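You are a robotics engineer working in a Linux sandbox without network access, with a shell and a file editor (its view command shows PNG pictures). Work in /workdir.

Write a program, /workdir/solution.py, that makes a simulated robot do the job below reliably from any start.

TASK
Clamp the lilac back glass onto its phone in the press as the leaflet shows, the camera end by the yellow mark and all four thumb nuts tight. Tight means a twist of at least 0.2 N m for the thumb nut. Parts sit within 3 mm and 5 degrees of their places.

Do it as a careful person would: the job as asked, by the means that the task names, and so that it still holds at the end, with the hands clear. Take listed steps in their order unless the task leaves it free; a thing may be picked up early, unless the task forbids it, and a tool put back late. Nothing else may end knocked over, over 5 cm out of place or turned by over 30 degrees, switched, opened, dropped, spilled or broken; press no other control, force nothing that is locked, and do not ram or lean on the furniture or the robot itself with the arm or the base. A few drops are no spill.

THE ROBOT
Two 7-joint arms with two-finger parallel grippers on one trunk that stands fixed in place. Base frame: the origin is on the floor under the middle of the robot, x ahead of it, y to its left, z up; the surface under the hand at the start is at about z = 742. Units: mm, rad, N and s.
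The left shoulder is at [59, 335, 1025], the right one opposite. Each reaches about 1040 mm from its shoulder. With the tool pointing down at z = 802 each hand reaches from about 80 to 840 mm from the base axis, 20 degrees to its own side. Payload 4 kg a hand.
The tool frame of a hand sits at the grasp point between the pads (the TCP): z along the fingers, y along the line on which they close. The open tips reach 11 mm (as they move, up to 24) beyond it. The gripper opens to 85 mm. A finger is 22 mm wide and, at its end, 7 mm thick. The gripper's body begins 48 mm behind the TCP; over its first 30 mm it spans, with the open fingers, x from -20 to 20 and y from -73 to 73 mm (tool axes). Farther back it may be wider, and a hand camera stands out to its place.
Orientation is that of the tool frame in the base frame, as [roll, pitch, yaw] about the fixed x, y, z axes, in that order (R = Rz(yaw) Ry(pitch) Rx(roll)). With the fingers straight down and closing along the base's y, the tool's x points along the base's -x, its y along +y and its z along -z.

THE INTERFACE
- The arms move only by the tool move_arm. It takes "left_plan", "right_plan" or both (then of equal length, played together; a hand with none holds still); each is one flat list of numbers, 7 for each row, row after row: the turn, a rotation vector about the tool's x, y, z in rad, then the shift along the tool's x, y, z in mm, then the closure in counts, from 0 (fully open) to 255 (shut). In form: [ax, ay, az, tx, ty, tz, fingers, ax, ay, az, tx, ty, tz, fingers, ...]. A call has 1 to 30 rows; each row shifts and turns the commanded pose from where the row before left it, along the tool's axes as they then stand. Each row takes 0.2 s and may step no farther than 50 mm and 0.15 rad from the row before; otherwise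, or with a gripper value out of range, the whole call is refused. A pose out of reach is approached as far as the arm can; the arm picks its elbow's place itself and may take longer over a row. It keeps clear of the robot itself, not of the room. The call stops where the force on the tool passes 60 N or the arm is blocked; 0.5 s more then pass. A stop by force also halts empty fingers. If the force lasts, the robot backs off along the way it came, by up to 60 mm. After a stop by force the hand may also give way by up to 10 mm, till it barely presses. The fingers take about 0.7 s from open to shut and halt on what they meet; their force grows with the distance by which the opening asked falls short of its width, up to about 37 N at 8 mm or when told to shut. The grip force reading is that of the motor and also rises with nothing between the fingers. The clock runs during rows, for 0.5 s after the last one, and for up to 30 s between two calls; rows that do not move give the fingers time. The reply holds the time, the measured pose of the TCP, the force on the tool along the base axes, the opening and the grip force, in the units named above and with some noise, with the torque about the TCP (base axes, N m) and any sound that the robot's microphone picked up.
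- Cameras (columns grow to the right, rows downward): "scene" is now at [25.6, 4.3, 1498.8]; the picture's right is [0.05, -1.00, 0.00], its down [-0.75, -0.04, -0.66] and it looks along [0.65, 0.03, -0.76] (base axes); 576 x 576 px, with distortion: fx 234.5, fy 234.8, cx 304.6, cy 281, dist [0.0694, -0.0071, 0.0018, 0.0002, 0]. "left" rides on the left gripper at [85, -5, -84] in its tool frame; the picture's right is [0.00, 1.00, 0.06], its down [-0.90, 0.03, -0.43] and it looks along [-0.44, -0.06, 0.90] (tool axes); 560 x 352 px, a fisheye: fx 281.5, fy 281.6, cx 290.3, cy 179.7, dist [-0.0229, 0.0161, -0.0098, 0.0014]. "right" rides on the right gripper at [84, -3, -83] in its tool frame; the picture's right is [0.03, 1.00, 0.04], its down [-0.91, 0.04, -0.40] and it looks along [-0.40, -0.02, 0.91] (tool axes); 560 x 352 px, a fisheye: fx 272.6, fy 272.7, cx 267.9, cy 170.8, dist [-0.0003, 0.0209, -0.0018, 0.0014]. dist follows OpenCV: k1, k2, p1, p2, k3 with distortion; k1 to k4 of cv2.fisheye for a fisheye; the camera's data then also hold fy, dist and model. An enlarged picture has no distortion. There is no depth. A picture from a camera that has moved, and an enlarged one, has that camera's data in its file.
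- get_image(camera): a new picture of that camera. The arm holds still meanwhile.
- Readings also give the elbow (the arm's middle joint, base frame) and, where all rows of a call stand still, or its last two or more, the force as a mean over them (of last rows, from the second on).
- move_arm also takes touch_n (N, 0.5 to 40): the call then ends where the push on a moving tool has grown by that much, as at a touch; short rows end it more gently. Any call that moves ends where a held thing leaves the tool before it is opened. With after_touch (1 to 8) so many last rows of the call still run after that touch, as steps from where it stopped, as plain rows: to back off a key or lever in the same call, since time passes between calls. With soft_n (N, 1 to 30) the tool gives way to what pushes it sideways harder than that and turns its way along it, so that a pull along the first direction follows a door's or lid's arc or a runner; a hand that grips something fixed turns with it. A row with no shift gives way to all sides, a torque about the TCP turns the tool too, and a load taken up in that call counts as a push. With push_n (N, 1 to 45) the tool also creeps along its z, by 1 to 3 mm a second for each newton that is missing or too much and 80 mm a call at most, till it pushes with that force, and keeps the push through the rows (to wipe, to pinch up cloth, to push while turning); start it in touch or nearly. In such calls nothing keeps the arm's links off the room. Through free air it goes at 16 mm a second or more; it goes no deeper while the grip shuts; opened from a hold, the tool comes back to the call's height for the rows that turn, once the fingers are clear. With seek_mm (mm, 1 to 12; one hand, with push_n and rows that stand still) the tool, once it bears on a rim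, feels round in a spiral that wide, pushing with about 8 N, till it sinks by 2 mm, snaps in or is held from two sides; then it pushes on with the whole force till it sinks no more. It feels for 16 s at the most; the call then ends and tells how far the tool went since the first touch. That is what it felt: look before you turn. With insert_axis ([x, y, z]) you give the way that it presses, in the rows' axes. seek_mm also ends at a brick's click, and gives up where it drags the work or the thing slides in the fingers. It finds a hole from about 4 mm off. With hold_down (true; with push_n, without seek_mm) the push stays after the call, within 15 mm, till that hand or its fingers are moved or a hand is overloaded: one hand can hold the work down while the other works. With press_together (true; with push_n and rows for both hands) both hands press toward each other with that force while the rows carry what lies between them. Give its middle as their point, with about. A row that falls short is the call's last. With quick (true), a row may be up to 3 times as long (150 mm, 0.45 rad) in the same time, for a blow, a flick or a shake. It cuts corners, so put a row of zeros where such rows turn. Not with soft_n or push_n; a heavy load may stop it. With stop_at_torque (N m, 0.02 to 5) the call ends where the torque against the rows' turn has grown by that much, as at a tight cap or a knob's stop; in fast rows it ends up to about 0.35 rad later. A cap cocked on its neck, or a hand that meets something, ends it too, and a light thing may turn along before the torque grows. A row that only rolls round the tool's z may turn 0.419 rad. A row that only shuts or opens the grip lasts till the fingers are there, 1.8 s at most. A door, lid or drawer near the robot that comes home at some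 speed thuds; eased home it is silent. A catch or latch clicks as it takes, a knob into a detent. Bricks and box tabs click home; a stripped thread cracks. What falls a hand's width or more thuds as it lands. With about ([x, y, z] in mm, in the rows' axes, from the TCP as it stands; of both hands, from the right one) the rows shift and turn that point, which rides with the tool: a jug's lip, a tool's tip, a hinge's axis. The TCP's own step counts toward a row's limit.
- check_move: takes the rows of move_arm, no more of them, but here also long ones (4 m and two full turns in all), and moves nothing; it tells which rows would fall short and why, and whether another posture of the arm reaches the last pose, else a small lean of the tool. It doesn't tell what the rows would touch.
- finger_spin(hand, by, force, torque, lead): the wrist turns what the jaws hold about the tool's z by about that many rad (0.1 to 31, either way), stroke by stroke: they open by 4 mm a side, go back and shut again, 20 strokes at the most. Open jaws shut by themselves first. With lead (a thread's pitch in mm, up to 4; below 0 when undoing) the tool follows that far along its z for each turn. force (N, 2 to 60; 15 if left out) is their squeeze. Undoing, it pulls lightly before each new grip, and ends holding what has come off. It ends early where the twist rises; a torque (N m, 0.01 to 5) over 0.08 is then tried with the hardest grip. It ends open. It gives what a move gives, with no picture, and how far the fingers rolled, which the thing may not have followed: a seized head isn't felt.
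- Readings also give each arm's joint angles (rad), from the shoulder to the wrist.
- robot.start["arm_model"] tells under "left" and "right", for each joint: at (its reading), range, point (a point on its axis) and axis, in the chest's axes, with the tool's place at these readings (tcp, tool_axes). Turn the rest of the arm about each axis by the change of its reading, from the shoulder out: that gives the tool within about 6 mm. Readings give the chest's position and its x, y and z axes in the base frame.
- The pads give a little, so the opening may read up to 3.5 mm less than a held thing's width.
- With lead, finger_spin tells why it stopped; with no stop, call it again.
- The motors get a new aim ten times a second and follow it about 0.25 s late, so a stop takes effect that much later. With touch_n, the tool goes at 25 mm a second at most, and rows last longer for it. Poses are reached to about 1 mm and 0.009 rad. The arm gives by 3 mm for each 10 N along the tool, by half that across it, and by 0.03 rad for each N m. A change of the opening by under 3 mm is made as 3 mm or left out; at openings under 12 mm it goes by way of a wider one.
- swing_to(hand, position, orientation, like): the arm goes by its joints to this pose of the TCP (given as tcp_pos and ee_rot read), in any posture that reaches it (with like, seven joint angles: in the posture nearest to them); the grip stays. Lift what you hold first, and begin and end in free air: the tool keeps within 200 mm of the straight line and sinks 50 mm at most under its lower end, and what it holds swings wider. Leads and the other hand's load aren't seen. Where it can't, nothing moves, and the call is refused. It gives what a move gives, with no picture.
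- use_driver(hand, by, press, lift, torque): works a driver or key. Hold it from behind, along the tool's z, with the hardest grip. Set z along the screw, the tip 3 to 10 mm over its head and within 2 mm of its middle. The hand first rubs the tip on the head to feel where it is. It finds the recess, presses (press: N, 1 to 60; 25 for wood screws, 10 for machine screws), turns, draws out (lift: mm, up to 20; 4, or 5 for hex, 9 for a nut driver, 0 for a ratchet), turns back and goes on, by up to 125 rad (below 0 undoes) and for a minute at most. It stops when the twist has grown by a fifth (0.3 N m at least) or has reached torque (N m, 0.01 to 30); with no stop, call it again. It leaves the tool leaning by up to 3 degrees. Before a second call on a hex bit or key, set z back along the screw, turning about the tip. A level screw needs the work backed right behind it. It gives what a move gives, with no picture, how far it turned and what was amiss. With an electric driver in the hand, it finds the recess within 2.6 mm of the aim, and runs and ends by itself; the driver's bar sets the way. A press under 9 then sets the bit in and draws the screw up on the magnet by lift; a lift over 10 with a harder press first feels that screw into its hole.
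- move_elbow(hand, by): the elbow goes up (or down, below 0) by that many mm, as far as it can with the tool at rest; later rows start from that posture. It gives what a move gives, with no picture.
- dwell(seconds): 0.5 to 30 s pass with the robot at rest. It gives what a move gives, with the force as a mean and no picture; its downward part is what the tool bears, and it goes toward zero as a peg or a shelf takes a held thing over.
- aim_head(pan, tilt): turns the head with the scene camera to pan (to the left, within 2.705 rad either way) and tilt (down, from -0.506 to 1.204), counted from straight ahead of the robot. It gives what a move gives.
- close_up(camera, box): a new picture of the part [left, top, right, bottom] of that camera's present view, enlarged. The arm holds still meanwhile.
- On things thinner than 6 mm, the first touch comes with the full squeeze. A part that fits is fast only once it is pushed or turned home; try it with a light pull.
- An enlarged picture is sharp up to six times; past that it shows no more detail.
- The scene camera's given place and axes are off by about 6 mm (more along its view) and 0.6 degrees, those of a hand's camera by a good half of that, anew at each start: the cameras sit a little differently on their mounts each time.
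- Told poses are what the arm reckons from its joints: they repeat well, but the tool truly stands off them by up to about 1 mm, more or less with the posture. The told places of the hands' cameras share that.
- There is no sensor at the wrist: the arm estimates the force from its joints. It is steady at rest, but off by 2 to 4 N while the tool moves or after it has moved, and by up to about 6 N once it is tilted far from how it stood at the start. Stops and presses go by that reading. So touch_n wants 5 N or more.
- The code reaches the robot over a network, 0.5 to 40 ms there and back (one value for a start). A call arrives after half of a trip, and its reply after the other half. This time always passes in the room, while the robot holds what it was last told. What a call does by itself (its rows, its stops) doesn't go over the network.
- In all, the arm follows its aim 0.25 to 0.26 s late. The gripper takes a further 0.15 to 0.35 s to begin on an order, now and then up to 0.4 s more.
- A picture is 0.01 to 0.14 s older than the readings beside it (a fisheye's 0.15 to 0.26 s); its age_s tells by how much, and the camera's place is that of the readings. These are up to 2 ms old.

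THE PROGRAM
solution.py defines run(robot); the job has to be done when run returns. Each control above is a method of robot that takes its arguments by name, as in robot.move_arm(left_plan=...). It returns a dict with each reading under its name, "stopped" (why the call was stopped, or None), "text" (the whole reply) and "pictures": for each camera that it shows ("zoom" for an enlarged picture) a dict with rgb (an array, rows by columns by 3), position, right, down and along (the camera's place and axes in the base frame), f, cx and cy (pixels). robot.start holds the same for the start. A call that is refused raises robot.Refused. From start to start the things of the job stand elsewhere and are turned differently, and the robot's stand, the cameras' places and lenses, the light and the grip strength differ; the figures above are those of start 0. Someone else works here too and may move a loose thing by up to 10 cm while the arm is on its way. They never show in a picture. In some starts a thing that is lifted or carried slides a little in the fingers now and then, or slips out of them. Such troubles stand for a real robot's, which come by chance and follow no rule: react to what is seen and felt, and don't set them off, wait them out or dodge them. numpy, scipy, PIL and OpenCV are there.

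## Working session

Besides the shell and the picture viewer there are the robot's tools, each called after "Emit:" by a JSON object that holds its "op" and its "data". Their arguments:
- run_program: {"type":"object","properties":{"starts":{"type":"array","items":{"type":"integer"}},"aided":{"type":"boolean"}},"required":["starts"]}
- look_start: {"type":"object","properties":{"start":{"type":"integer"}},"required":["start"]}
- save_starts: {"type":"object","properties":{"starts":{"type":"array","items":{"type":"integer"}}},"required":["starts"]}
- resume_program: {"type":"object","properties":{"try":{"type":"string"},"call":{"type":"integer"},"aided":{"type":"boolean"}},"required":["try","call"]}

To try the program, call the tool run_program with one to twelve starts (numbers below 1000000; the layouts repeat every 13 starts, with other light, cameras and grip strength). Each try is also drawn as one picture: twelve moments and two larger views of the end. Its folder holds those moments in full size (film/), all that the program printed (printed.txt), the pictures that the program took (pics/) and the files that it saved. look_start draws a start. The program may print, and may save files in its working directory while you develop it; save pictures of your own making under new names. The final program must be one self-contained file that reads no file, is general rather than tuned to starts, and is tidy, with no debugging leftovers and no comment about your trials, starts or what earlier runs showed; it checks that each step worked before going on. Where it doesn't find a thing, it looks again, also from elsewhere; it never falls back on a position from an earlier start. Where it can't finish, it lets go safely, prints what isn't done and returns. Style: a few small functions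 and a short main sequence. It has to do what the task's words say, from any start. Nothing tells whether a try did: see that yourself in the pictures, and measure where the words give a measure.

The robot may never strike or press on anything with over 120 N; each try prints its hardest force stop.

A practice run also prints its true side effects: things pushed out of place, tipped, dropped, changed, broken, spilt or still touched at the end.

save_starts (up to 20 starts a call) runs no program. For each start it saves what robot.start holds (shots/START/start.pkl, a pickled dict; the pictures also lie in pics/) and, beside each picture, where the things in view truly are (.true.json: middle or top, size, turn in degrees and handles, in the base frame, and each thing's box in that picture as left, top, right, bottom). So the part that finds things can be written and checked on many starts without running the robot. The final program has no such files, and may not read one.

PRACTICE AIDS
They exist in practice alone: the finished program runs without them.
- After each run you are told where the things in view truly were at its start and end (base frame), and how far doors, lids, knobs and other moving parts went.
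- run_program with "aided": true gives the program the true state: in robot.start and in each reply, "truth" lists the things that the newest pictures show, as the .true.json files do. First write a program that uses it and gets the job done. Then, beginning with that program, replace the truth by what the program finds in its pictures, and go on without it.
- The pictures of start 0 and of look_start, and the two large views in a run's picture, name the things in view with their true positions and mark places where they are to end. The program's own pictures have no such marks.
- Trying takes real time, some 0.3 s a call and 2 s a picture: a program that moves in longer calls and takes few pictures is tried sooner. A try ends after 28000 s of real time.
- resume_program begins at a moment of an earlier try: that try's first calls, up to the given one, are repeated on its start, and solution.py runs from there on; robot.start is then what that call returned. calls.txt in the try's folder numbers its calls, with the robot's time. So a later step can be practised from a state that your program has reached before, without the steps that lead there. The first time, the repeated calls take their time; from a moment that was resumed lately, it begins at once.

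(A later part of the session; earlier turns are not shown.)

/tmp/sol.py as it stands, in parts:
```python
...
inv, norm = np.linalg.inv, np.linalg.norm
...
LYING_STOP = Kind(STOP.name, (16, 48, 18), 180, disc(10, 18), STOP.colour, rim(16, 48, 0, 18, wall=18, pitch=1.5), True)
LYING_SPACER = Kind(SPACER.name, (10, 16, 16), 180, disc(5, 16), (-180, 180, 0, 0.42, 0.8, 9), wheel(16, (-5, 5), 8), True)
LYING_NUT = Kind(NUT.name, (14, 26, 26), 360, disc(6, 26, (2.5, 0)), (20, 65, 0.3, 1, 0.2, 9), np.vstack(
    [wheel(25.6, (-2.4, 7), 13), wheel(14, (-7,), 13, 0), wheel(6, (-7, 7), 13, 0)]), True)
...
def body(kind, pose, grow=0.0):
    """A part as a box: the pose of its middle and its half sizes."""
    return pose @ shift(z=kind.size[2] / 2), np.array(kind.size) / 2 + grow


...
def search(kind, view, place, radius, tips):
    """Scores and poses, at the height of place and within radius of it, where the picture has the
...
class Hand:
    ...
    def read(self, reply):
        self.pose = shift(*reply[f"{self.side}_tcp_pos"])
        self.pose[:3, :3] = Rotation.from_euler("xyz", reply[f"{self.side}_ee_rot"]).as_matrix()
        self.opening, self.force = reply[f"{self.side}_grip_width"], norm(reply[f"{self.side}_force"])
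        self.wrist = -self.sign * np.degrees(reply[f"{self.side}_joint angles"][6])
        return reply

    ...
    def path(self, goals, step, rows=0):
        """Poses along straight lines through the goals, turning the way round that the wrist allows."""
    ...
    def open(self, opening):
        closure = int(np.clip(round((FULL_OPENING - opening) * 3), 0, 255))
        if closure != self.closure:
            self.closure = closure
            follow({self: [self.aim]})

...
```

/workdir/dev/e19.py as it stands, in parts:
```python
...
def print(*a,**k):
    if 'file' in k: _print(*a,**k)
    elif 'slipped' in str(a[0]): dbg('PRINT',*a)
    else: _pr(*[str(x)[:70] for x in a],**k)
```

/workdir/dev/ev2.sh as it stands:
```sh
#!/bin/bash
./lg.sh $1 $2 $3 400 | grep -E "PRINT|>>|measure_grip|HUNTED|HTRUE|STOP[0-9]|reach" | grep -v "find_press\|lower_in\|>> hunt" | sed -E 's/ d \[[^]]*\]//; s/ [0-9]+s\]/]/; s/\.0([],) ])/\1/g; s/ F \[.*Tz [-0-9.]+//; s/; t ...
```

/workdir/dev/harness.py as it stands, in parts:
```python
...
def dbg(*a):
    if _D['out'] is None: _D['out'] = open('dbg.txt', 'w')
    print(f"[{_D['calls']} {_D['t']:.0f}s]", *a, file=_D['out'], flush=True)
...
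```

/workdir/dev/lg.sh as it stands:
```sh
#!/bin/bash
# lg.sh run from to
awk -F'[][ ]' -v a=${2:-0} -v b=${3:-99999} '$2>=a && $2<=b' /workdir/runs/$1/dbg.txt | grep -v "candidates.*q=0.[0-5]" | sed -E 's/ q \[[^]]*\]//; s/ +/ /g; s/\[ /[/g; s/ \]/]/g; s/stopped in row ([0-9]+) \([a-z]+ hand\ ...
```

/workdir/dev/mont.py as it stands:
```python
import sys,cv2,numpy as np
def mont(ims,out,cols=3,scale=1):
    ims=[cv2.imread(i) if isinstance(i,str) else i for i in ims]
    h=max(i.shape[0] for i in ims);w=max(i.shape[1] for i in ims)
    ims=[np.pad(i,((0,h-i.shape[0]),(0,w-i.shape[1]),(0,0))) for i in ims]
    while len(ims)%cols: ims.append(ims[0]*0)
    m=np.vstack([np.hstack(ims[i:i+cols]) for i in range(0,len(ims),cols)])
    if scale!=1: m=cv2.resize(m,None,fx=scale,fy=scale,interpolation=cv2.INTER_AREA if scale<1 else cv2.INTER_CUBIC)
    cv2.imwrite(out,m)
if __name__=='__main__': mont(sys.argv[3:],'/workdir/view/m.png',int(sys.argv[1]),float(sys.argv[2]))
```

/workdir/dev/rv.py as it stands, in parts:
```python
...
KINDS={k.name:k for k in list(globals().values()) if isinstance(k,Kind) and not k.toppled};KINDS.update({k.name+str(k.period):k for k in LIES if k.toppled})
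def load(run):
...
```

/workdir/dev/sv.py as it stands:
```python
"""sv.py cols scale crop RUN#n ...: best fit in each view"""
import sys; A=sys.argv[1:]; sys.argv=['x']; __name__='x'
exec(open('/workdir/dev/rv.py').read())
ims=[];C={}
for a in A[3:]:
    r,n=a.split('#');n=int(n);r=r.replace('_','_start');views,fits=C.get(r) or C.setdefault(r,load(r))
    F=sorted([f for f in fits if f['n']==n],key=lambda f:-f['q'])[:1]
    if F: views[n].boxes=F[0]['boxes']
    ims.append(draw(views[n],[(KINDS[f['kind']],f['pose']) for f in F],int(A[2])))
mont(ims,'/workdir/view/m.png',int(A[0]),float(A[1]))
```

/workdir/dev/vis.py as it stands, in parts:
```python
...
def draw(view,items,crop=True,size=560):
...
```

```bash
cd /workdir/dev; ./lg.sh 037_start15 3 26 150 | grep -v "find_press" | head -30; ./lg.sh 037_start15 440 446 170 | grep -v "candidates" | cut -c1-200;  ./lg.sh 037_start15 441 443 170 | grep  "candidates"
```

```text
[3 11s] fit#1 candidates press base [698.3 79.5 743.1 0. 0. 73.9] q=0.96 d [-0.3 -0.9 1.1 0. 0. -0.5] true [704.0,83.0] 751.0 -106.0 0
[3 11s] fit#1 candidates press base [698.3 79.5 743.1 0. 0. 73.9] q=0.96 d [6.2 3.8 -12.9 0. 0. 1.5] true [704.0,83.0] 751.0 -106.0 0
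[3 11s] fit#1 candidates press base [698.3 79.5 743.1 0. 0. 73.9] q=0.96 d [-5.1 -2.2 15.1 0. 0. -0.5] true [704.0,83.0] 751.0 -106.0 0
[3 11s] >> haul
[4 18s] l [687.9 195.5 856.2] [-179.9 7.9 73.9] w 85.1 0.1 F [0.1,0.6,-0.2] Tz -0.13 
[5 20s] l [687.9 195.5 856.1] [-179.8 7.9 73.9] w 25.1 0.2 F [0.3,0.4,-0.1] Tz -0.12 
[6 22s] l [688.2 195. 805.3] [-179.9 7.9 73.9] w 25.1 0.2 F [-0.6,1.3,1.2] Tz 0.29 t9
[7 26s] r [627.5 -12.8 856.] [179.8 7.8 -106.] w 85.1 0.1 F [-1.5,-1.2,1.2] Tz -0.12 
[8 28s] r [627.5 -13. 855.9] [179.8 7.8 -106.] w 26.1 0.0 F [-1.5,-1.2,1.3] Tz -0.12 
[9 30s] r [627.1 -13.2 804.7] [179.8 7.8 -106.] w 26.1 0.0 F [-1.9,-0.8,1.8] Tz 0.01 t9
[10 32s] l [680.6 171.2 806.3] [-179.9 7.9 73.9] w 25.1 0.1 F [1.1,0.9,0.3] Tz 0.03 
[11 34s] l [684.9 169.7 806.6] [179.6 7.8 73.7] w 5.6 32.3 F [9.1,-1.5,-0.7] Tz 0.04 
[12 35s] r [638. 9.3 806.5] [-179.6 8.1 -106.2] w 5.6 31.3 F [4.1,0.5,0.3] Tz -0.06 
[13 37s] l [684.6 169.7 806.6] [179.6 7.9 73.7] w 5.6 32.2 F [8.2,-1.4,-0.3] Tz 0.04 
[14 42s] l [535.5 166.3 806.6] [179.5 7.4 73.9] w 5.6 32.2 F [1.9,0.7,-0.6] Tz -0.04 STOP20 the held thing left the tool; the commanded pose is now th
[15 48s] l [455.4 159.7 804.2] [179.7 8.2 74.] w 5.6 31.6 F [8.9,-3.7,-3.8] Tz -0.1 
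[16 50s] l [455.4 159.7 804.2] [179.7 8.2 74.] w 5.6 31.4 F [8.9,-3.7,-3.5] Tz -0.1 
[17 52s] l [455.4 159.7 804.3] [179.7 8.2 74.] w 26.1 0.1 F [2.9,0.2,-0.8] Tz -0.09 
[18 53s] r [405.2 1.6 807.] [-179.9 7.9 -106.] w 26.1 0.1 F [-0.4,0.4,1.3] Tz 0.02 
[19 55s] l [459.6 186.4 806.9] [179.8 8.2 74.] w 26.1 0.2 F [0.7,0.0,-0.5] Tz 0.01 
[20 57s] l [430.1 185.8 892.] [179.7 8.2 74.] w 26.1 0.0 F [1.3,0.7,-1.5] Tz 0.06 
[21 61s] r [479.3 -400.3 991.3] [-180. 0. 15.] w 26.1 0.0 F [0.9,-0.8,-1.1] Tz -0.04 
[22 64s] l [479.1 62. 1025.1] [-180. 0.1 -32.7] w 26.1 0.0 F [0.0,0.9,-0.7] Tz -0.01 
[23 66s] l [479.1 62. 1025.2] [-180. 0.1 -32.7] w 85.1 0.0 F [0.0,1.0,-0.9] Tz -0.01 
[24 66s] fit#2 candidates press base [512.8 98.6 742.1 0. 0. 106.5] q=0.94 d [1. -0.6 0.1 0. 0. 0.8] true [520.0,100.0] 749.0 -74.0 0
[24 66s] fit#2 candidates press base [513.9 97.3 746. 0. 0. 106.4] q=0.62 d [5.6 2.2 -10. 0. 0. 0.7] true [520.0,100.0] 749.0 -74.0 0
[24 66s] fit#2 candidates press base [512.8 98.6 742.1 0. 0. 106.5] q=0.94 d [-6.9 -0.7 14.1 0. 0. -1.2] true [520.0,100.0] 749.0 -74.0 0
[24 66s] PRINT setting up the press: the press didn't follow the hands
[25 70s] l [479.1 62. 1025.2] [-180. 0.1 -32.7] w 85.1 0.1 F [-0.1,0.7,-0.7] Tz -0.01 
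[26 70s] l [479.1 62. 1025.2] [-180. 0.1 -32.7] w 85.1 0.1 F [-0.2,0.9,-0.8] Tz -0.01 
[440 1018s] HUNTED 8s spacer [694.6 -225.7 750.8 0. 0. 0.] spacer [742. -63.9 750. 0. 0. 0.] spacer [727.5 -160.1 750.2 0. 0. 0.] spacer180 [403.6 142.7 781.6 -6.7 9.7 15
[440 1018s] HTRUE ([623.0,-146.0],751.0,-97.0,0) ([696.0,-225.0],751.0,-93.0,0) ([728.0,-160.0],751.0,-88.0,0) ([743.0,-64.0],751.0,-85.0,0)
[440 1018s] >> confirm spacer180 [403.6 142.7 781.6 -6.7 9.7 15.6]
[441 1030s] l [446.2 166.1 867.2] [172.5 29.5 13.] w 85.1 0.0 F [0.9,1.6,1.2] Tz 0.12 
[443 1031s] l [446.2 166.1 867.1] [172.5 29.5 13.] w 24.8 0.0 F [0.8,1.7,1.3] Tz 0.12 
[444 1032s] l [439.2 160. 838.1] [174.9 27.7 17.9] w 24.8 0.1 F [1.8,1.0,2.1] Tz 0.09 
[445 1034s] l [429.3 153.1 818.] [174.7 27.7 17.8] w 24.8 0.1 F [0.4,0.2,3.9] Tz 0.02 t9 STOP7 touch
[445 1034s] PRINT fitting the spacer: the fingers met something beside it
[446 1035s] l [429.3 153.1 818.] [174.8 27.8 17.8] w 24.8 0.7 F [0.3,-0.1,4.3] Tz 0.02 
[442 1030s] fit#108 candidates spacer [405.3 120.8 780.8 -9.3 31.4 -179.7] q=0.88 d [0.2 -0.5 -0.8 -9.5 -3.6 0.3] true [623.0,-146.0] 751.0 -97.0 0
[442 1030s] fit#108 candidates spacer180 [416.8 146.5 786.2 -4.6 7.7 19.9] q=0.63 d [5.4 -2.1 4.7 -4.6 7.7 -18.4] true [623.0,-146.0] 751.0 -97.0 0
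```

```bash
cd /workdir/dev; ./ev2.sh 037_start16 785 830 170 | grep -v HTRUE | head -12; ./lg.sh 037_start16 796 801 170 | grep -v HTRUE| head -14
```

```text
[795] HUNTED 20s
[797] HUNTED 21s thumb nut0 [405.6 175.6 745.7 -0.4 -1.7 -44.9]
[797] >> confirm thumb nut0 [405.6 175.6 745.7 -0.4 -1.7 -44.9]
[826] HUNTED 22s thumb nut0 [405.2 177.4 742.9 1.3 -0.5 -0.]
[826] >> confirm thumb nut0 [405.2 177.4 742.9 1.3 -0.5 -0.]
[796 1924s] l [413.6 129.6 956.5] [-180. -0.1 -33.] w 85.0 0.1 F [2.3,0.2,0.3] Tz -0.03 
[797 1924s] fit#206 candidates thumb nut [445.9 163.1 799.6 -0.9 -0.2 0.] q=0.93 d [-0.7 1.3 -4.8 -0.9 -0.2 0.] true [445.0,163.0] 798.0 -96.0 0
[797 1924s] fit#206 candidates thumb nut [445.9 163.1 799.6 -1. -0.2 0.] q=0.94 d [-0.9 1.3 -4.8 -1. -0.2 0.] true [445.0,163.0] 798.0 -96.0 0
[797 1924s] fit#206 candidates thumb nut [445.8 163.5 798.8 0.1 -0.1 -90.] q=0.94 d [4.7 1.8 14.8 0.2 -35.1 -0.1] true [445.0,163.0] 798.0 -96.0 0
[797 1924s] fit#206 candidates thumb nut [445.9 163.3 799.3 0.4 -0.5 -90.1] q=0.94 d [9.2 -0.9 0.2 0.5 -35.5 -0.2] true [445.0,163.0] 798.0 -96.0 0
[797 1924s] fit#206 candidates thumb nut [445.9 163.2 799.3 -0.8 -0.1 0.] q=0.94 d [1.4 -3.5 9.9 -0.8 -0.1 0.] true [445.0,163.0] 798.0 -96.0 0
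[797 1924s] fit#206 candidates thumb nut [445.6 163.5 798.7 -0.7 0.2 -44.8] q=0.94 d [4.8 -2. 14.7 -0.8 -34.8 0.3] true [445.0,163.0] 798.0 -96.0 0
[797 1924s] fit#206 candidates thumb nut [443.8 172.3 787.4 -12.5 15.3 -132.6] q=0.79 d [12.3 -9. -12.1 -14. -19.6 2.4] true [445.0,163.0] 798.0 -96.0 0
[797 1924s] fit#206 candidates thumb nut [443.8 172.6 786.6 -12.3 15.6 -132.7] q=0.77 d [6. -3.8 0.8 -13.8 -19.3 2.4] true [445.0,163.0] 798.0 -96.0 0
[797 1924s] fit#206 candidates thumb nut [527.5 150.5 801.4 -1.3 1.4 -0.] q=0.88 d [0.9 0.8 -3. -1.3 1.4 -0.] true [528.0,151.0] 798.0 50.0 0
[797 1924s] fit#206 candidates thumb nut [527.5 150.5 801.4 -1.3 1.4 -0.] q=0.88 d [0.9 0.6 -3. -1.3 1.4 -0.] true [528.0,151.0] 798.0 50.0 0
[797 1924s] fit#206 candidates thumb nut [445.7 163.5 798.7 0.1 -0.2 -90.] q=0.94 d [4.7 1.9 14.7 0.1 -35.2 -0.] true [445.0,163.0] 798.0 -96.0 0
[797 1924s] fit#206 candidates thumb nut [404.8 176.8 736.7 -6.2 -7. 0.4] q=0.61 d [-0.5 1. -7.7 -6.2 -7. 0.4] true [404.0,176.0] 743.0 120.0 180
[797 1924s] fit#206 candidates thumb nut [404.5 177.1 736.1 0.4 -8.3 -45.1] q=0.60 d [11.3 -0.1 -2.2 0.5 -43.3 -0.2] true [404.0,176.0] 743.0 120.0 180
```

```bash
cd /workdir/dev; ./lg.sh 037_start16 798 803 170 | grep -v "HTRUE\|true \[445\|true \[528"| head -8; python3 sv.py 2 0.9 400 037_16#206 037_16#207 2>&1 | tail -2; for s in 17; do echo == $s; ./ev2.sh 037_start$s 300 9999 150 | grep -E "PRINT|set_down|HTRUE|confirm" | sed 's/fitting the //; s/PRINT //; s/>> //' | head -30; done
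```

```text
[798 1946s] l [432.4 161.9 838.7] [179.2 18.7 -30.2] w 85.0 0.1 F [3.5,0.3,0.7] Tz 0.13 
[800 1949s] l [415.1 202.7 1055.2] [-179.8 -0.1 -24.6] w 85.0 0.1 F [3.2,-0.4,-1.2] Tz 0.02 
[801 1949s] fit#208 candidates thumb nut [406.2 176.6 744.2 0. 0. 0.] q=0.69 d [1.3 -0.4 -0.2 0. 0. 0.] true [404.0,176.0] 743.0 120.0 180
[802 1953s] l [712.6 320.9 1053.4] [180. -5. -3.8] w 85.0 0.0 F [2.9,1.3,-0.9] Tz -0.16 
== 17
[311] confirm pressure plate [846.1 -147.1 747.4 0. 0. 96.1]
[322] pressure plate: it slipped out of the fingers
[341] HTRUE ([748,-87],748,-86,6)
[341] confirm pressure plate [748.8 -89.8 756.4 -0.1 5.8 93.5]
[360] confirm spacer [622.7 -92.6 747.2 0. 0. 0.]
[371] spacer: it slipped out of the fingers
[385] HTRUE ([634,-184],748,-85,0) ([666,-115],748,-126,0) ([599,99],743,-52,90) ([776,-267],748,-74,0)
[385] confirm spacer180 [460.7 123.9 805. 5.1 11.1 89.6]
[389] confirm spacer180 [520.5 112.5 753.9 -8.1 3.8 83.9]
[393] confirm spacer [633.6 -184.2 747.3 0. 0. 0.]
[406] spacer: it slipped out of the fingers
[420] HTRUE ([472,101],790,-55,0) ([666,-115],748,-126,0) ([599,99],743,-52,90) ([776,-267],748,-74,0)
[420] confirm spacer180 [445.8 121.7 801.3 0.7 -11.2 82.8]
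[425] confirm spacer [472.1 101.3 791.2 0.1 0.5 -45.]
[436] spacer: it slipped out of the fingers
[447] HTRUE ([464,104],790,-43,0) ([666,-115],748,-126,0) ([599,99],743,-52,90) ([776,-267],748,-74,0)
[447] confirm spacer [462.5 104.6 788.3 0.8 8.4 0.1]
[466] confirm spacer180 [441.9 124.9 791.3 2.8 -3.9 83.4]
[471] confirm spacer180 [530.2 116.3 760.6 0.1 -4.2 82.6]
[477] spacer: the left hand met something on its way
[492] HTRUE ([439,117],790,-44,0) ([666,-115],748,-126,0) ([599,99],743,-52,90) ([776,-267],748,-74,0)
[492] confirm spacer [455.8 115.1 815. 5.7 30.8 -0.3]
[496] confirm spacer180 [533.3 114. 787. -19. -3.9 82.2]
[501] spacer: the fingers met something beside it
[513] HTRUE ([439,117],790,-44,0) ([666,-115],748,-126,0) ([599,99],743,-52,90) ([776,-267],748,-74,0)
[513] confirm spacer [462. 118.4 824.8 2.6 45.5 -44.7]
[520] confirm spacer180 [527.4 115.7 784.5 5.3 -4.6 82.5]
[522] confirm spacer180 [430.4 129.5 771.4 15.5 -4.3 83.3]
[527] confirm spacer180 [528.9 104.1 780. -15.8 -2.5 167.9]
[530] confirm spacer [775.7 -267.8 747.4 0. 0. 0.]
```

View /workdir/view/m.png

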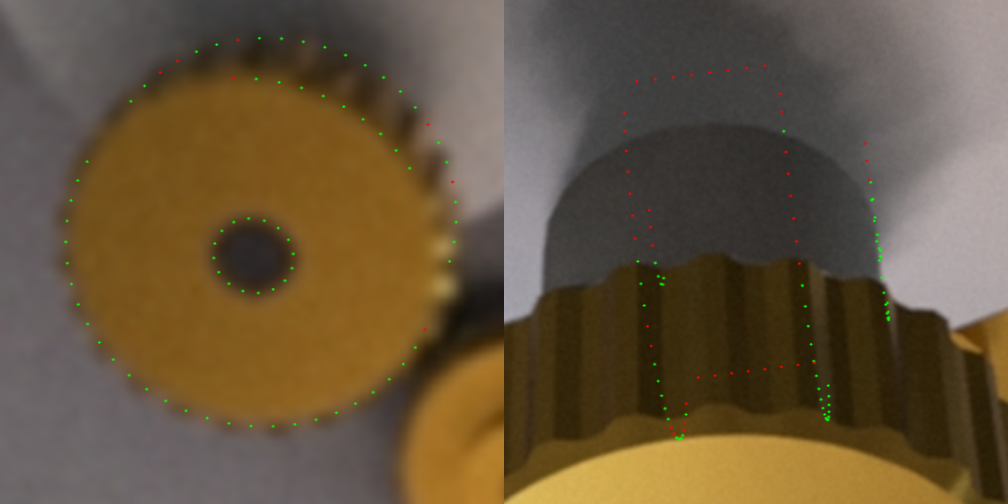

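```bash
cd /workdir/dev; cat rv.py | head -50; ls /workdir/runs | grep "^03[2-4]" | tr '\n' ' '; nproc
```

```text
"""offline: load(run) -> views {n:View}, fits"""
import os
exec(open('/workdir/dev/vis.py').read())
KINDS={k.name:k for k in list(globals().values()) if isinstance(k,Kind) and not k.toppled};KINDS.update({k.name+str(k.period):k for k in LIES if k.toppled})
def load(run):
    d=f'/workdir/runs/{run}';log=pickle.load(open(d+'/log.pkl','rb'))
    files=sorted(glob.glob(d+'/pics/*_zoom.png'),key=lambda f:int(os.path.basename(f).split('_')[0]))
    V=[e for e in log if e[0]=='view'];views={}
    import json
    meta=[json.load(open(f[:-4]+'.json')) for f in files]
    files=files[len(files)-len(V):] if len(files)>=len(V) else files
    for f,(_,n,st) in zip(files,V):
        v=View.__new__(View);v.__dict__.update(st);v.rgb=cv2.imread(f)[...,::-1].astype(np.float32);v.file=f;views[n]=v
    return views,[dict(e[2],n=e[1]) for e in log if e[0]=='fit']
def show(run,ns,cols=3,scale=.8,crop=True):
    views,fits=load(run);ims=[]
    for n in ns:
        F=[f for f in fits if f['n']==n and (f['by']!='detect' or f['q']>.5)]
        if F: views[n].boxes=F[0]['boxes']
        ims.append(draw(views[n],[(KINDS[f['kind']],f['pose']) for f in F],crop))
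    mont(ims,'/workdir/view/m.png',cols,scale)
if __name__=='__main__': show(sys.argv[1],[int(a) for a in sys.argv[5:]],int(sys.argv[2]),float(sys.argv[3]),int(sys.argv[4]))
032_start25 033_start25 034_start20 034_start22 034_start24 034_start25 034_start28 034_start29 034_start4 034_start5 2
```

```bash
cd /workdir/dev; cat vis.py | head -20; cat > t12.py <<'E'
import sys; sys.argv=['x']; __name__='x'
exec(open('/workdir/dev/rv.py').read())
import collections
H=collections.defaultdict(list)
for d in sorted(glob.glob('/workdir/runs/03[47]_*')):
    log=pickle.load(open(d+'/log.pkl','rb'))
    V={e[1]:e[2] for e in log if e[0]=='view'}
    best={}
    for e in log:
        if e[0]!='fit' or e[2]['by']!='candidates': continue
        f=e[2];k=KINDS[f['kind']]
        if k.large or f['q']<.55: continue
        n=e[1];eye=V[n]['eye'];c=body(k,f['pose'])[0][:3,3];ray=(c-eye)/norm(c-eye)
        T=[t for m in range(n,n+3) if m in V for t in V[m]['truth'] or [] if all(w in t['name'].split() for w in k.name.split())]
        if not T: continue
        def off(t):
            v=np.array(t['centre'])-c; return norm(v-ray*(v@ray)),abs(v@ray)
        t=min(T,key=lambda t:off(t)[0]+.1*off(t)[1]);a,b=off(t)
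        lying=45<t['tilt']<135
        cls='phantom' if a>12 else 'wrong' if (a>4 or lying!=(k in (LYING_NUT,LYING_SPACER,LYING_STOP))) else 'true'
        key=(n,f['kind'],cls,f['spread'][2]<2,tuple(t['centre'][:2]) if cls!='phantom' else tuple((c[:2]//30)))
        if key not in best or best[key][0]<f['q']: best[key]=(f['q'],b,norm(c-eye)<230)
    for (n,kind,cls,lev,_),v in best.items(): H[kind,'level' if lev else 'free',cls,'near' if v[2] else 'far'].append(v)
for key in sorted(H):
    q=np.array(H[key])
    print(*key,np.histogram(q[:,0],[.55,.6,.65,.7,.75,.8,.85,.9,.95,1.01])[0], *(['depth',np.percentile(q[q[:,0]>.7,1],[50,90]).round()] if key[2]=='true' and (q[:,0]>.7).any() else []))
E
python3 t12.py
```

```text
import pickle,sys,time,glob
for f in('p1_head','p2_parts','p3_vision'): exec(open(f'/workdir/dev/{f}.py').read())
from mont import mont
np.set_printoptions(suppress=True,linewidth=170,precision=2)
def draw(view,items,crop=True,size=560):
    im=view.rgb[...,::-1].clip(0,255).astype(np.uint8).copy();lo=np.zeros(2);sc=size/im.shape[0]
    if crop and items:
        U=np.vstack([view.project(apply(p,k.edges[:,:3])) for k,p in items]).clip(0,559);w=max(np.ptp(U,axis=0).max()*1.35,40);lo=(U.min(0)+U.max(0))/2-w/2;sc=size/w
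    im=cv2.warpAffine(im,np.array([[sc,0,-lo[0]*sc],[0,sc,-lo[1]*sc]]),(size,size),flags=cv2.INTER_CUBIC)
    for k,p in items:
        m=match_edges(k,p,view,1.);e=misses(m,p,view)
        for u,w,d in zip(view.project(apply(p,m[0][:,:3])),m[3],e):
            cv2.circle(im,tuple(np.rint((u-lo)*sc*16).astype(int).tolist()),14,(0,255,0) if w>0 and abs(d)<.45 else (0,0,255),-1,cv2.LINE_AA,4)
    return im
def six(p): return np.r_[p[:3,3],Rotation.from_matrix(p[:3,:3]).as_euler('xyz',degrees=True)]
def fingers(v):
    T=shift(*v['tcp']);T[:3,:3]=v['R'];w=v['w']
    return [(T@shift(0,s*(w/2+10),-15),np.array([13,11,28+(85-w)/6])) for s in(1,-1)]+[(T@shift(0,0,-60),np.array([20,73,35]))]
end stop free phantom far [3 1 0 1 1 1 2 0 0]
end stop free true far [ 0  0  0  0  0  0  0  6 47] depth [2. 5.]
end stop free true near [ 0  2  0  0  0  0  1  5 13] depth [0. 1.]
end stop free wrong far [ 6 11 19  8  2  3  4  1  0]
end stop free wrong near [7 5 0 1 0 0 0 0 0]
end stop level phantom far [2 1 0 0 0 0 0 0 0]
end stop level phantom near [1 0 0 0 0 0 0 0 0]
end stop level true far [ 0  0  0  2  2  7 23 24 65] depth [ 1. 13.]
end stop level true near [ 0  0  0  1  0  1  0  7 49] depth [0. 1.]
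end stop level wrong far [14  3  1  1  1  1  0  0  0]
end stop level wrong near [13  0  0  0  0  0  0  0  0]
end stop180 free phantom far [20 22 10  4  1  1  0  0  0]
end stop180 free phantom near [5 2 1 1 0 0 0 0 2]
end stop180 free true far [ 0  0  0  0  0  0  0  0 10] depth [4. 5.]
end stop180 free true near [0 0 1 0 1 0 0 0 0] depth [53. 53.]
end stop180 free wrong far [ 0  0  0  0  2  8  3  9 39]
end stop180 free wrong near [4 3 7 2 0 6 3 5 5]
end stop180 level phantom near [1 0 0 0 0 0 0 0 0]
end stop180 level true near [0 0 0 0 0 0 1 1 1] depth [0. 0.]
end stop180 level wrong near [4 4 4 1 0 0 1 0 0]
spacer free phantom far [18  9 18  8 10  4  0  5  2]
spacer free phantom near [18 13 13  0  0  1  3  4  2]
spacer free true far [ 0  1  0  0  0  5  5 21 33] depth [ 3. 11.]
spacer free true near [1 1 1 1 1 1 2 5 3] depth [1. 8.]
spacer free wrong far [4 4 4 1 2 2 1 0 0]
spacer free wrong near [1 0 0 0 0 0 0 0 0]
spacer level phantom far [42 45 60 39 21  6  1  1  0]
spacer level phantom near [6 3 1 0 0 0 0 0 2]
spacer level true far [  0   0   5  16  20  11  13 121 360] depth [0. 1.]
spacer level true near [ 2  2  0  0  0  1  7 15 55] depth [0. 1.]
spacer level wrong far [4 0 0 0 0 0 0 0 0]
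spacer level wrong near [0 1 0 0 0 0 0 0 1]
spacer180 free phantom far [61 31 33 20 63 32  4  3  6]
spacer180 free phantom near [30 19 19 15 26 20 20  9 12]
spacer180 free true far [0 0 0 1 0 0 2 1 6] depth [ 5. 14.]
spacer180 free true near [0 1 2 2 1 0 0 0 1] depth [19. 36.]
spacer180 free wrong far [11  6 10  7 11 10  1  1  1]
spacer180 free wrong near [4 3 5 0 1 0 0 0 0]
spacer180 level phantom near [50 27 41  6  4  4  0  1  0]
spacer180 level true near [1 0 0 0 0 1 0 1 4] depth [1. 3.]
spacer180 level wrong far [0 0 1 0 0 0 0 0 0]
spacer180 level wrong near [11  4  7  4  2  1  0  0  0]
thumb nut free phantom far [3 0 0 0 0 1 0 0 0]
thumb nut free phantom near [0 0 0 0 0 1 1 0 0]
thumb nut free true far [ 0  0  4  4  5 11  3  3 13] depth [ 5. 12.]
thumb nut free true near [0 0 0 0 0 0 0 0 4] depth [3. 6.]
thumb nut free wrong far [7 4 0 0 0 0 0 0 0]
thumb nut free wrong near [1 2 1 0 0 0 0 0 0]
thumb nut level phantom far [3 0 1 1 0 0 0 1 0]
thumb nut level phantom near [0 0 0 1 0 0 0 0 0]
thumb nut level true far [  9  19  24  15  64 199 416 146  91] depth [1. 1.]
thumb nut level true near [ 1  0  0  0  0  0  0  2 20] depth [1. 1.]
thumb nut level wrong near [0 1 0 0 0 0 0 0 0]
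thumb nut0 free phantom far [0 0 0 0 0 0 1 0 0]
thumb nut0 free true far [0 0 1 1 3 8 2 2 0] depth [2. 6.]
thumb nut0 free wrong far [2 0 0 0 0 0 0 0 0]
thumb nut0 free wrong near [1 0 1 0 0 0 0 0 0]
thumb nut0 level phantom near [0 0 0 0 0 0 1 0 0]
thumb nut0 level true near [0 0 0 0 0 0 1 0 0] depth [1. 1.]
thumb nut360 free phantom far [ 1  2  4 22 27 13  1  0  0]
thumb nut360 free phantom near [ 0  6  6  1 12  2  0  0  0]
thumb nut360 free true far [0 0 0 0 0 1 0 0 0] depth [2. 2.]
thumb nut360 free true near [0 0 0 2 0 1 0 0 0] depth [9. 9.]
thumb nut360 free wrong far [2 1 0 0 0 0 0 0 0]
thumb nut360 free wrong near [3 2 1 0 0 0 0 0 0]
thumb nut360 level phantom near [1 0 0 0 0 0 0 0 0]
thumb nut360 level true near [0 1 2 0 1 0 1 0 0] depth [0. 0.]
thumb nut360 level wrong near [1 0 0 0 0 0 0 0 0]
```

```bash
cd /workdir/dev; cat > t13.py <<'E'
import sys; A=sys.argv[1:]; sys.argv=['x']; __name__='x'
exec(open('/workdir/dev/rv.py').read())
import random
out=[]
for d in sorted(glob.glob('/workdir/runs/037_*')):
    log=pickle.load(open(d+'/log.pkl','rb'));V={e[1]:e[2] for e in log if e[0]=='view'};best={}
    for e in log:
        if e[0]!='fit' or e[2]['by']!='candidates': continue
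        f=e[2];k=KINDS[f['kind']]
        if f['kind'] not in A[0].split(',') or f['q']<float(A[1]): continue
        n=e[1];eye=V[n]['eye'];c=body(k,f['pose'])[0][:3,3];ray=(c-eye)/norm(c-eye)
        T=[t for m in range(n,n+3) if m in V for t in V[m]['truth'] or [] if all(w in t['name'].split() for w in k.name.split())]
        if not T or min(norm(np.cross(np.array(t['centre'])-c,ray)) for t in T)<12: continue
        key=tuple(c[:2]//60)
        if key not in best or best[key][0]<f['q']: best[key]=(f['q'],n,k,f['pose'])
    out+=[(os.path.basename(d),)+b for b in best.values()]
random.seed(1);random.shuffle(out);out=sorted(out[:18],key=lambda o:o[0]);C={};ims=[]
for r,q,n,k,p in out:
    if r not in C: C={r:load(r)[0]}
    im=draw(C[r][n],[(k,p)]);cv2.putText(im,f'{r[9:]}#{n} {q:.2f} {p[:3,3].round().astype(int)}',(5,40),0,1.1,(0,255,255),3);ims.append(im)
mont(ims,'/workdir/view/m.png',6,.36)
E
python3 t13.py spacer180,spacer .8
```

```text
(no output)
```

View /workdir/view/m.png

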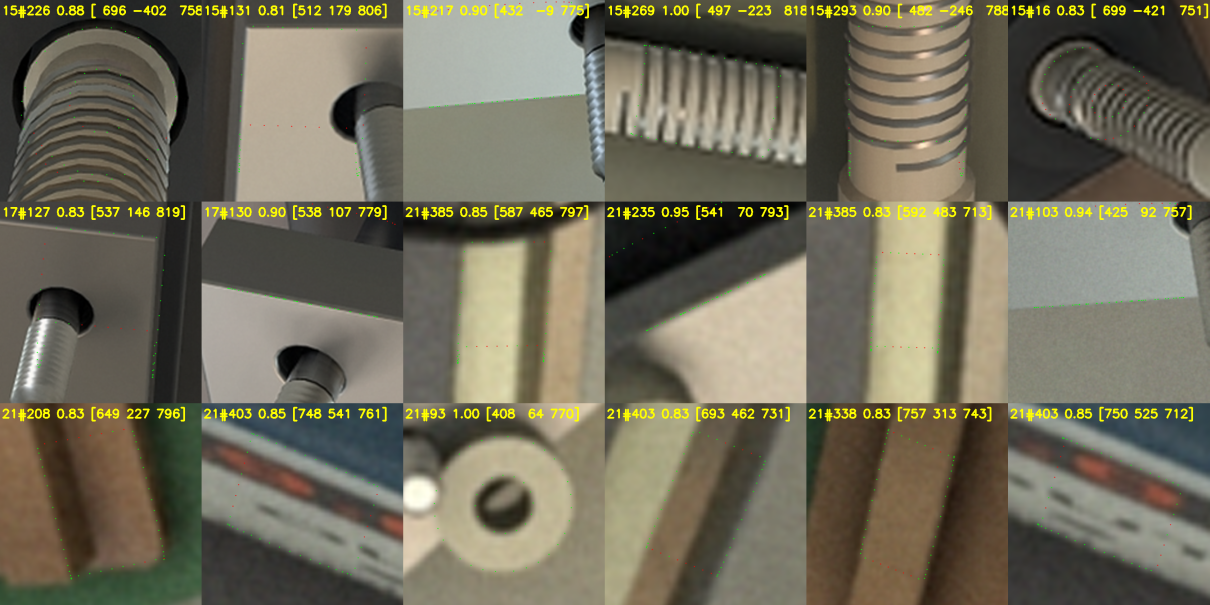

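```bash
cd /workdir/dev; cat > drops.py <<'E'
import sys,re,glob
for d in sorted(sum([glob.glob(f'/workdir/runs/{a}*') for a in sys.argv[1:]],[])):
    try: L=open(d+'/dbg.txt').read().split('\n')
    except: continue
    for i,l in enumerate(L):
        if 'PRINT' in l and ('spacer' in l or 'nut' in l) and ('slipped' in l or 'slid in' in l):
            mv=next(x for x in L[i::-1] if '. move' in x);pos=re.sub(r'\.\d*','',re.search(r'\[[^\]]*\]',mv[mv.index('. move'):]).group());inj=any('DROP' in x for x in L[i-3:i])
            pr=next(x for x in L[i::-1] if ('press base' in x or 'pressure plate' in x) and 'fit#' in x);pr=re.sub(r'\.\d*','',re.search(r'\] \[?[^\[]*\[([^\]]*)\]',pr).group(1)).split()
            H=[eval('['+x.split('HTRUE')[1].replace(') (','),(')+']') for x in L[i:] if 'HTRUE' in x][:1]
            odd=[(int(h[0][0]),int(h[0][1]),int(h[1]),h[3]) for h in (H[0] if H else []) if h[0][0]<615 or h[3]>3]
            print(d[14:].replace('start',''),l.split()[0][1:],'S' if 'spacer' in l else 'N','inj' if inj else 'REAL',*pos.strip('[]').split(),'| y',pr[1],'|',*[str(o).replace(' ','') for o in odd])
E
python3 drops.py 034 037
```

```text
034_20 489 S inj 405 -87 795 | y 38 | (491,-133,741,0) (613,-250,743,0)
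034_20 529 S inj 420 -88 796 | y 38 | (491,-133,741,0) (519,-98,741,0) (613,-250,743,0)
034_20 654 N inj 525 -175 796 | y 38 | (611,-147,743,0)
034_20 685 N inj 434 -159 796 | y 36 | (611,-147,743,0) (466,-200,741,180)
034_22 402 S inj 655 -167 789 | y 42 | (740,-187,732,90)
034_22 431 S inj 408 102 809 | y 42 | (740,-187,732,90) (401,43,733,0)
034_22 575 N inj 599 -153 834 | y 43 |
034_22 604 N inj 461 114 828 | y 43 | (395,117,733,0)
034_24 456 S inj 383 -33 803 | y 55 | (459,-71,746,90)
034_24 492 S inj 416 126 844 | y 56 | (400,70,746,90) (459,-71,746,90)
034_24 641 N inj 383 26 816 | y 55 | (384,-10,749,0)
034_24 667 N inj 383 19 831 | y 56 | (359,-40,749,180)
037_15 427 S inj 412 139 837 | y 75 |
037_15 479 S inj 502 -105 802 | y 74 | (415,570,9,0) (563,-151,749,0)
037_15 517 S inj 556 164 805 | y 74 | (415,570,9,0) (548,160,749,180)
037_16 359 S inj 443 164 831 | y 79 | (347,123,743,180)
037_16 393 S inj 461 144 853 | y 79 | (347,123,743,180) (529,118,788,0)
037_16 418 S inj 431 147 838 | y 79 | (347,123,743,180) (474,158,785,90)
037_16 594 N inj 430 146 839 | y 79 | (404,176,743,180)
037_16 615 N inj 426 173 839 | y 98 | (474,256,743,180) (404,176,743,180)
037_16 641 N inj 536 120 839 | y 79 | (474,256,743,180) (587,71,743,0) (404,176,743,180)
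037_17 371 S inj 575 146 814 | y 32 | (599,99,743,90)
037_17 406 S inj 425 100 840 | y 33 | (472,101,790,0) (599,99,743,90)
037_17 436 S inj 421 129 840 | y 33 | (464,104,790,0) (599,99,743,90)
037_18 400 S inj 642 -84 784 | y -11 | (593,-171,732,0)
037_18 437 S inj 522 163 784 | y -12 | (593,-171,732,0) (585,96,727,90)
037_18 477 S inj 431 69 817 | y -11 | (425,62,775,0) (585,96,727,90)
037_18 558 S REAL 480 281 803 | y -10 | (510,-93,775,0) (432,70,775,0) (496,303,730,0)
037_18 614 S REAL 583 -178 811 | y -11 | (510,-93,775,0) (612,-156,732,0) (432,70,775,0) (516,67,775,0)
037_18 669 N inj 432 71 820 | y -10 | (587,-286,732,0)
037_18 700 N inj 431 69 819 | y -11 | (587,-286,732,0) (405,109,726,90)
037_18 731 N inj 643 -137 785 | y 6 | (587,-286,732,0) (405,109,726,90)
037_18 842 N REAL 597 -91 788 | y -11 | (432,70,785,0) (510,-93,785,0) (612,-46,732,0)
037_21 381 S inj 420 68 820 | y -3 | (407,52,801,0) (598,-168,734,0)
037_21 412 S inj 407 53 828 | y -3 | (475,155,-11,90) (598,-168,734,0)
037_21 478 S inj 616 87 787 | y -3 | (475,155,-11,90)
037_23 509 S inj 610 -90 794 | y 47 |
037_23 549 S inj 415 109 833 | y 47 | (109,167,43,90)
037_23 594 S inj 564 -148 797 | y 47 | (109,167,43,90)
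037_23 665 S REAL 622 38 795 | y 47 | (109,167,43,90) (429,126,785,0) (516,-32,785,0)
```

```bash
cd /workdir/dev; F='s/fitting the //; s/PRINT //; s/>> //'; ./ev2.sh 037_start18 860 9999 150 | grep -E "PRINT|set_down|HTRUE|confirm" | sed "$F" | head -14; echo; ./ev2.sh 037_start17 640 9999 170 | grep -E "PRINT|set_down|HTRUE|confirm|reach" | sed "$F" | head -16; echo;  ./ev2.sh 037_start23 70 330 150 | grep -E "PRINT|set_down|HTRUE|confirm end" | sed "$F" | head -32
```

```text
[917] HTRUE ([433,70],785,-73,0) ([819,-1331],-10,-45,0) ([510,-93],785,-150,0) ([517,67],785,5,0)
[920] HTRUE ([433,70],785,-73,0) ([819,-1331],-10,-45,0) ([510,-93],785,-150,0) ([517,67],785,5,0)
[920] confirm thumb nut360 [632.5 217.1 722.6 1. 4.7 -95.6]
[922] confirm thumb nut [640.5 224.7 718.2 6. 36. 90.1]
[923] thumb nut: the left arm falls short
[936] HTRUE ([433,70],785,-73,0) ([819,-1331],-10,-45,0) ([510,-93],785,-150,0) ([517,67],785,5,0)
[936] confirm thumb nut360 [660.8 213.2 806.5 11.9 -6.7 80.3]
[941] confirm thumb nut360 [644.5 227.4 720.1 1.2 -6.5 79.8]
[945] confirm thumb nut360 [682.6 219.9 725.6 0.1 -6.5 79.7]
[949] confirm thumb nut360 [706.4 215.4 728.7 0.7 -6.8 80.]
[953] confirm thumb nut360 [752. 206.4 733.4 6.8 -6.4 79.5]
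[958] thumb nut: the fingers met something beside it
[972] HTRUE ([433,70],785,-73,0) ([819,-1331],-10,-45,0) ([510,-93],785,-150,0) ([517,67],785,5,0)
[972] confirm thumb nut360 [732.9 201.8 808.2 1. -4.8 80.1]

[642] confirm spacer180 [601. 99. 750.2 8.2 0.2 38.]
[649] set_down
[657] spacer: it can't be taken as it lies
[670] HTRUE ([439,117],790,-44,0) ([522,106],790,-172,0) ([480,282],746,158,0) ([502,-52],790,-40,0)
[670] confirm spacer [487.3 285.1 763.7 -1.9 10.8 -179.6]
[676] r [476.9 281.1 811.7] [177.2 -1.8 60.8] w 24.8 0.1 right hand out of reach,approached as far as the arm can: row 2 (row 2: joint 4 at its end (1 is at the shoulder)
[677] r [477. 278.8 802.7] [178.6 -1.4 60.7] w 24.8 0.2 right hand out of reach,approached as far as the arm can: row 1 (row 1: joint 4 at its end (1 is at the shoulder);
[678] r [477.1 278.5 800.3] [178.9 -1.3 60.7] w 24.8 0 right hand out of reach,approached as far as the arm can: row 1 (row 1: joint 4 at its end (1 is at the shoulder); 
[678] spacer: the right arm falls short
[680] r [472.7 272.4 829.3] [178.6 -0.7 60.4] w 24.8 0.1 right hand out of reach,approached as far as the arm can: row 4 (row 4: joint 4 at its end (1 is at the shoulder)
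[681] r [467.8 265.1 832.8] [178.9 0.8 60.3] w 24.8 0 right hand out of reach,approached as far as the arm can: row 1 (row 1: joint 4 at its end (1 is at the shoulder); s
[682] l [482.6 385.3 997.] [179.6 -0.2 -15.7] w 84.8 0 left hand out of reach,approached as far as the arm can: row 1 (row 1: the arm would meet the other arm; short by 2
[682] spacer: the left arm falls short
[685] r [462.5 253.6 835.7] [178.9 3.1 59.9] w 24.8 0.1 right hand out of reach,approached as far as the arm can: row 1 (row 1: joint 4 at its end (1 is at the shoulder);
[686] l [481.2 377.6 1001.] [178.8 -0.2 -16.1] w 86.3 2.2 left hand out of reach,approached as far as the arm can: row 1 (row 1: the arm would meet the other arm; short b
[686] spacer: the left arm falls short

[83] end stop: it slipped out of the fingers
[96] HTRUE ([458,211],740,157,90) ([789,162],742,-92,0)
[96] confirm end stop [789.1 163.1 740.9 0. 0. 177.9]
[107] end stop: it slipped out of the fingers
[119] HTRUE ([458,211],740,157,90) ([462,106],756,-88,0)
[119] confirm end stop180 [476. 101.1 786.7 -18.4 -5.1 89.6]
[123] confirm end stop [457.4 108.6 743.3 0. 0. 2.]
[129] end stop: it isn't between the fingers
[140] HTRUE ([458,211],740,157,90) ([463,107],756,-89,0)
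[140] confirm end stop180 [478.6 100. 789.6 -18.5 -6.6 88.5]
[144] confirm end stop [457.6 109.5 743.5 0. 0. 1.3]
[149] end stop: the fingers met something beside it
[165] HTRUE ([458,211],740,157,90) ([463,107],756,-89,0)
[165] confirm end stop180 [475.5 100.9 780.9 -7.4 -3.7 89.9]
[171] end stop: it isn't between the fingers
[184] HTRUE ([458,211],740,157,90) ([463,107],756,-89,0)
[184] confirm end stop [474.8 79.2 812.6 -22.9 12.2 6.2]
[188] confirm end stop180 [475. 94.3 783. 2.1 3.8 92.3]
[192] confirm end stop180 [440.5 117.8 735.5 -7. -13. 90.2]
[194] confirm end stop [457.9 109.9 743.4 0. 0. 1.4]
[201] set_down
[206] confirm end stop180 [450.5 131.5 737.5 23. 1.2 175.7]
[216] confirm end stop [580.5 40.4 739.9 0. 0. 91.3]
[243] confirm end stop180 [482.7 156.8 803.8 9.8 17.2 88.4]
[249] confirm end stop180 [468.4 173.1 785.6 -1.5 13.6 77.7]
[255] end stop: it isn't between the fingers
[266] HTRUE ([458,211],740,157,90) ([471,118],756,-89,0)
[266] confirm end stop180 [488.7 118.7 779.2 -25.9 0.9 91.2]
[272] end stop: it isn't between the fingers
[283] HTRUE ([458,211],740,157,90) ([471,118],756,-89,0)
[283] confirm end stop180 [490.3 111.3 791.3 -16.7 -6.3 88.6]
[287] confirm end stop180 [489.5 176.5 802. -19.7 -12.8 73.7]
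```

```bash
cd /workdir/dev; F='s/fitting the //; s/PRINT //; s/>> //'; ./ev2.sh 037_start18 700 917 150 | grep -E "PRINT|set_down|HTRUE|confirm" | sed "$F" | head -20;  ./lg.sh 037_start18 875 897 140 | grep -v candid | head -24;  ./lg.sh 037_start17 670 677 150 | head
```

```text
[700] thumb nut: it slipped out of the fingers
[716] HTRUE ([707,-222],732,-116,0) ([819,-1331],-10,-45,0) ([587,-286],732,-97,0) ([405,109],726,-4,90)
[716] confirm thumb nut0 [427.3 75.1 808.1 0.6 42.9 45.1]
[720] confirm thumb nut [584.5 -288.4 732. 0. 0. 0.]
[731] thumb nut: it slipped out of the fingers
[744] HTRUE ([707,-222],732,-116,0) ([819,-1331],-10,-45,0) ([587,-286],732,-97,0) ([405,109],726,-4,90)
[744] confirm thumb nut [706.4 -219.2 740.9 -0.3 0.6 90.1]
[772] confirm thumb nut0 [614.1 -196.6 736.3 -0.6 -1.1 0.]
[781] set_down
[787] confirm thumb nut [480. -274. 731.5 0. 0. 180.]
[791] confirm thumb nut360 [478.7 -276. 729.5 0. 0. 93.6]
[798] set_down
[805] confirm thumb nut [480. -280.2 731.5 0. 0. 180.]
[831] confirm thumb nut360 [404.6 109.2 728.3 -4.6 0.4 87.8]
[839] set_down
[842] thumb nut: it slipped out of the fingers
[855] HTRUE ([432,70],785,-73,0) ([819,-1331],-10,-45,0) ([510,-93],785,-150,0) ([612,-46],732,-1,0)
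[855] confirm thumb nut [607.6 -47. 729.4 1.2 13.8 -0.2]
[917] HTRUE ([433,70],785,-73,0) ([819,-1331],-10,-45,0) ([510,-93],785,-150,0) ([517,67],785,5,0)
[875 1952s] r [516. 65.8 873.3] [179.9 0.2 41.2] w 34.0 0.0 F [1.1,-2.9,0.6] Tz -0.14 
[876 1952s] fit#219 seen_in_place thumb nut [516.3 66.2 788.7 -0.7 0.4 87.3] q=0.87 d [0. -0.8 0.6 -0.7 0.4 -0.] true [517.0,67.0] 789.0 5.0
[876 1952s] CHECKPOINT fitting the thumb nut
[876 1952s] >> attempt running the nut down
[877 1956s] r [480.5 -399.5 990.5] [-179.9 -0.1 15.2] w 34.0 0.2 F [1.5,-1.0,0.5] Tz -0.09 
[878 1960s] l [517.2 66.3 874.8] [179.9 -0.2 -30.1] w 39.9 0.0 F [0.5,0.9,-0.2] Tz 0.1 
[879 1961s] l [516.3 66.4 873.9] [179.9 -0.2 -30.6] w 39.9 0.0 F [0.3,0.2,-0.4] Tz 0.22 
[880 1962s] l [515.1 66.4 872.9] [179.9 -0.2 -30.6] w 39.9 0.1 F [0.9,0.2,-0.3] Tz 0.19 
[881 1962s] fit#220 seen_in_place thumb nut [516.4 67.2 788.6 0. 0.1 87.3] q=0.96 d [1. -0.8 0.6 0. 0.1 0.] true [517.0,67.0] 789.0 5.0 0
[882 1964s] l [515.1 66.4 872.9] [179.9 -0.2 -30.6] w 37.2 0.0 F [0.9,0.1,-0.4] Tz 0.18 
[883 1967s] l [516.4 67.3 815.7] [179.7 0.1 41.3] w 37.2 0.0 F [0.9,-0.5,-0.4] Tz 0.06 
[884 2032s] . fing l [516.9 67.3 812.7] [-179.5 0.1 130.8] w 39.3 0.1 F [0.9,0.5,-1.1] Tz -0.02 {'hand': 'left','by': np.float64(25.13274122
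[885 2076s] . fing l [516.5 67.4 811.3] [-179.9 -0.7 -139.3] w 39.3 0.1 F [0.7,-1.0,-1.1] Tz -0.07 {'hand': 'left','by': np.float64(7.853741
[885 2076s] CHECKPOINT running the nut down
[885 2076s] >> attempt fitting the thumb nut thumb nut
[886 2081s] l [727. 271.6 1031.1] [-180. -10.2 -3.6] w 39.3 0.1 F [-0.4,0.2,0.1] Tz -0.12 
[887 2082s] l [728.6 270.4 1031.6] [-179.9 -10.2 -3.6] w 39.3 0.0 F [1.4,0.2,0.5] Tz -0.06 
[888 2083s] l [728.6 270.5 1030.6] [-180. -10.2 -3.6] w 39.3 0.0 F [0.9,0.2,0.5] Tz -0.04 
[889 2084s] l [728.6 270.6 1030.7] [-179.9 -10.2 -3.6] w 85.3 0.0 F [0.9,0.2,0.5] Tz -0.05 
[891 2088s] l [699.1 54.8 1028.8] [-179.9 -14.9 -22.] w 85.3 0.1 F [0.4,-1.2,-1.2] Tz 0.2 
[893 2093s] l [480.2 400.3 989.5] [179.7 -0.4 -15.1] w 85.3 0.0 F [0.8,0.0,-0.8] Tz 0.03 
[894 2096s] r [706.3 -183.3 1033.8] [179.7 -9.9 13.6] w 34.4 0.2 F [0.4,-1.8,-1.6] Tz -0.16 
[895 2097s] r [706.4 -183.2 1032.9] [179.7 -9.9 13.6] w 34.4 0.0 F [0.4,-1.9,-1.1] Tz -0.16 
[896 2099s] r [706.4 -183.5 1033.] [-179.8 -10. 13.5] w 85.3 0.1 F [0.3,-2.0,-0.7] Tz -0.05 
[670 1336s] fit#171 candidates spacer [473.7 281.1 737.2 -2.9 18.7 0.5] q=1.00 d [5.4 -1.7 -8.6 -3.1 -16.3 0.4] true [480.0,282.0] 746.0 158.0 0
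[670 1336s] fit#171 candidates spacer [479.6 282.8 744.9 0.7 -0.6 -0.] q=0.98 d [-0.9 -0. -2.5 0.7 -0.6 -0.] true [480.0,282.0] 746.0 158.0 0
[670 1336s] fit#171 candidates spacer [480.2 283. 746.6 0.8 -1.1 -0.] q=0.98 d [-5.2 -1.9 -15.8 0.8 -1.1 -0.] true [480.0,282.0] 746.0 158.0 0
[670 1336s] fit#171 candidates spacer [473.8 280.1 736.3 4.5 18.7 44.3] q=1.00 d [6.1 2.3 -9.2 4.9 -16.3 -0.7] true [480.0,282.0] 746.0 158.0 0
[670 1336s] fit#171 candidates spacer [473.6 281.2 736.7 -14.1 12.4 -42.] q=1.00 d [8.4 -5.5 -7.2 -16. -22.6 3.2] true [480.0,282.0] 746.0 158.0 0
[670 1336s] fit#171 candidates spacer [474.2 281.2 738.6 -3.2 18.9 0.5] q=1.00 d [9.6 -3. -22.3 -3.5 -16.1 0.5] true [480.0,282.0] 746.0 158.0 0
[670 1336s] fit#171 candidates spacer [473.8 280.1 736.3 4.5 18.6 44.3] q=1.00 d [6.3 2.5 -9.1 4.9 -16.4 -0.7] true [480.0,282.0] 746.0 158.0 0
[670 1336s] fit#171 candidates spacer [474.3 280.3 737.9 4.8 18.5 44.2] q=1.00 d [10.2 4.1 -22.8 5.3 -16.5 -0.8] true [480.0,282.0] 746.0 158.0 0
[670 1336s] fit#171 candidates spacer [474. 281.3 738. -14.4 12.2 -41.9] q=1.00 d [14.4 -9.6 -19.7 -16.3 -22.7 3.3] true [480.0,282.0] 746.0 158.0 0
[670 1336s] fit#171 candidates spacer [473.8 280. 736.1 15.2 11.1 86.6] q=1.00 d [9.5 6. -7.1 17.4 -23.8 -3.7] true [480.0,282.0] 746.0 158.0 0
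```

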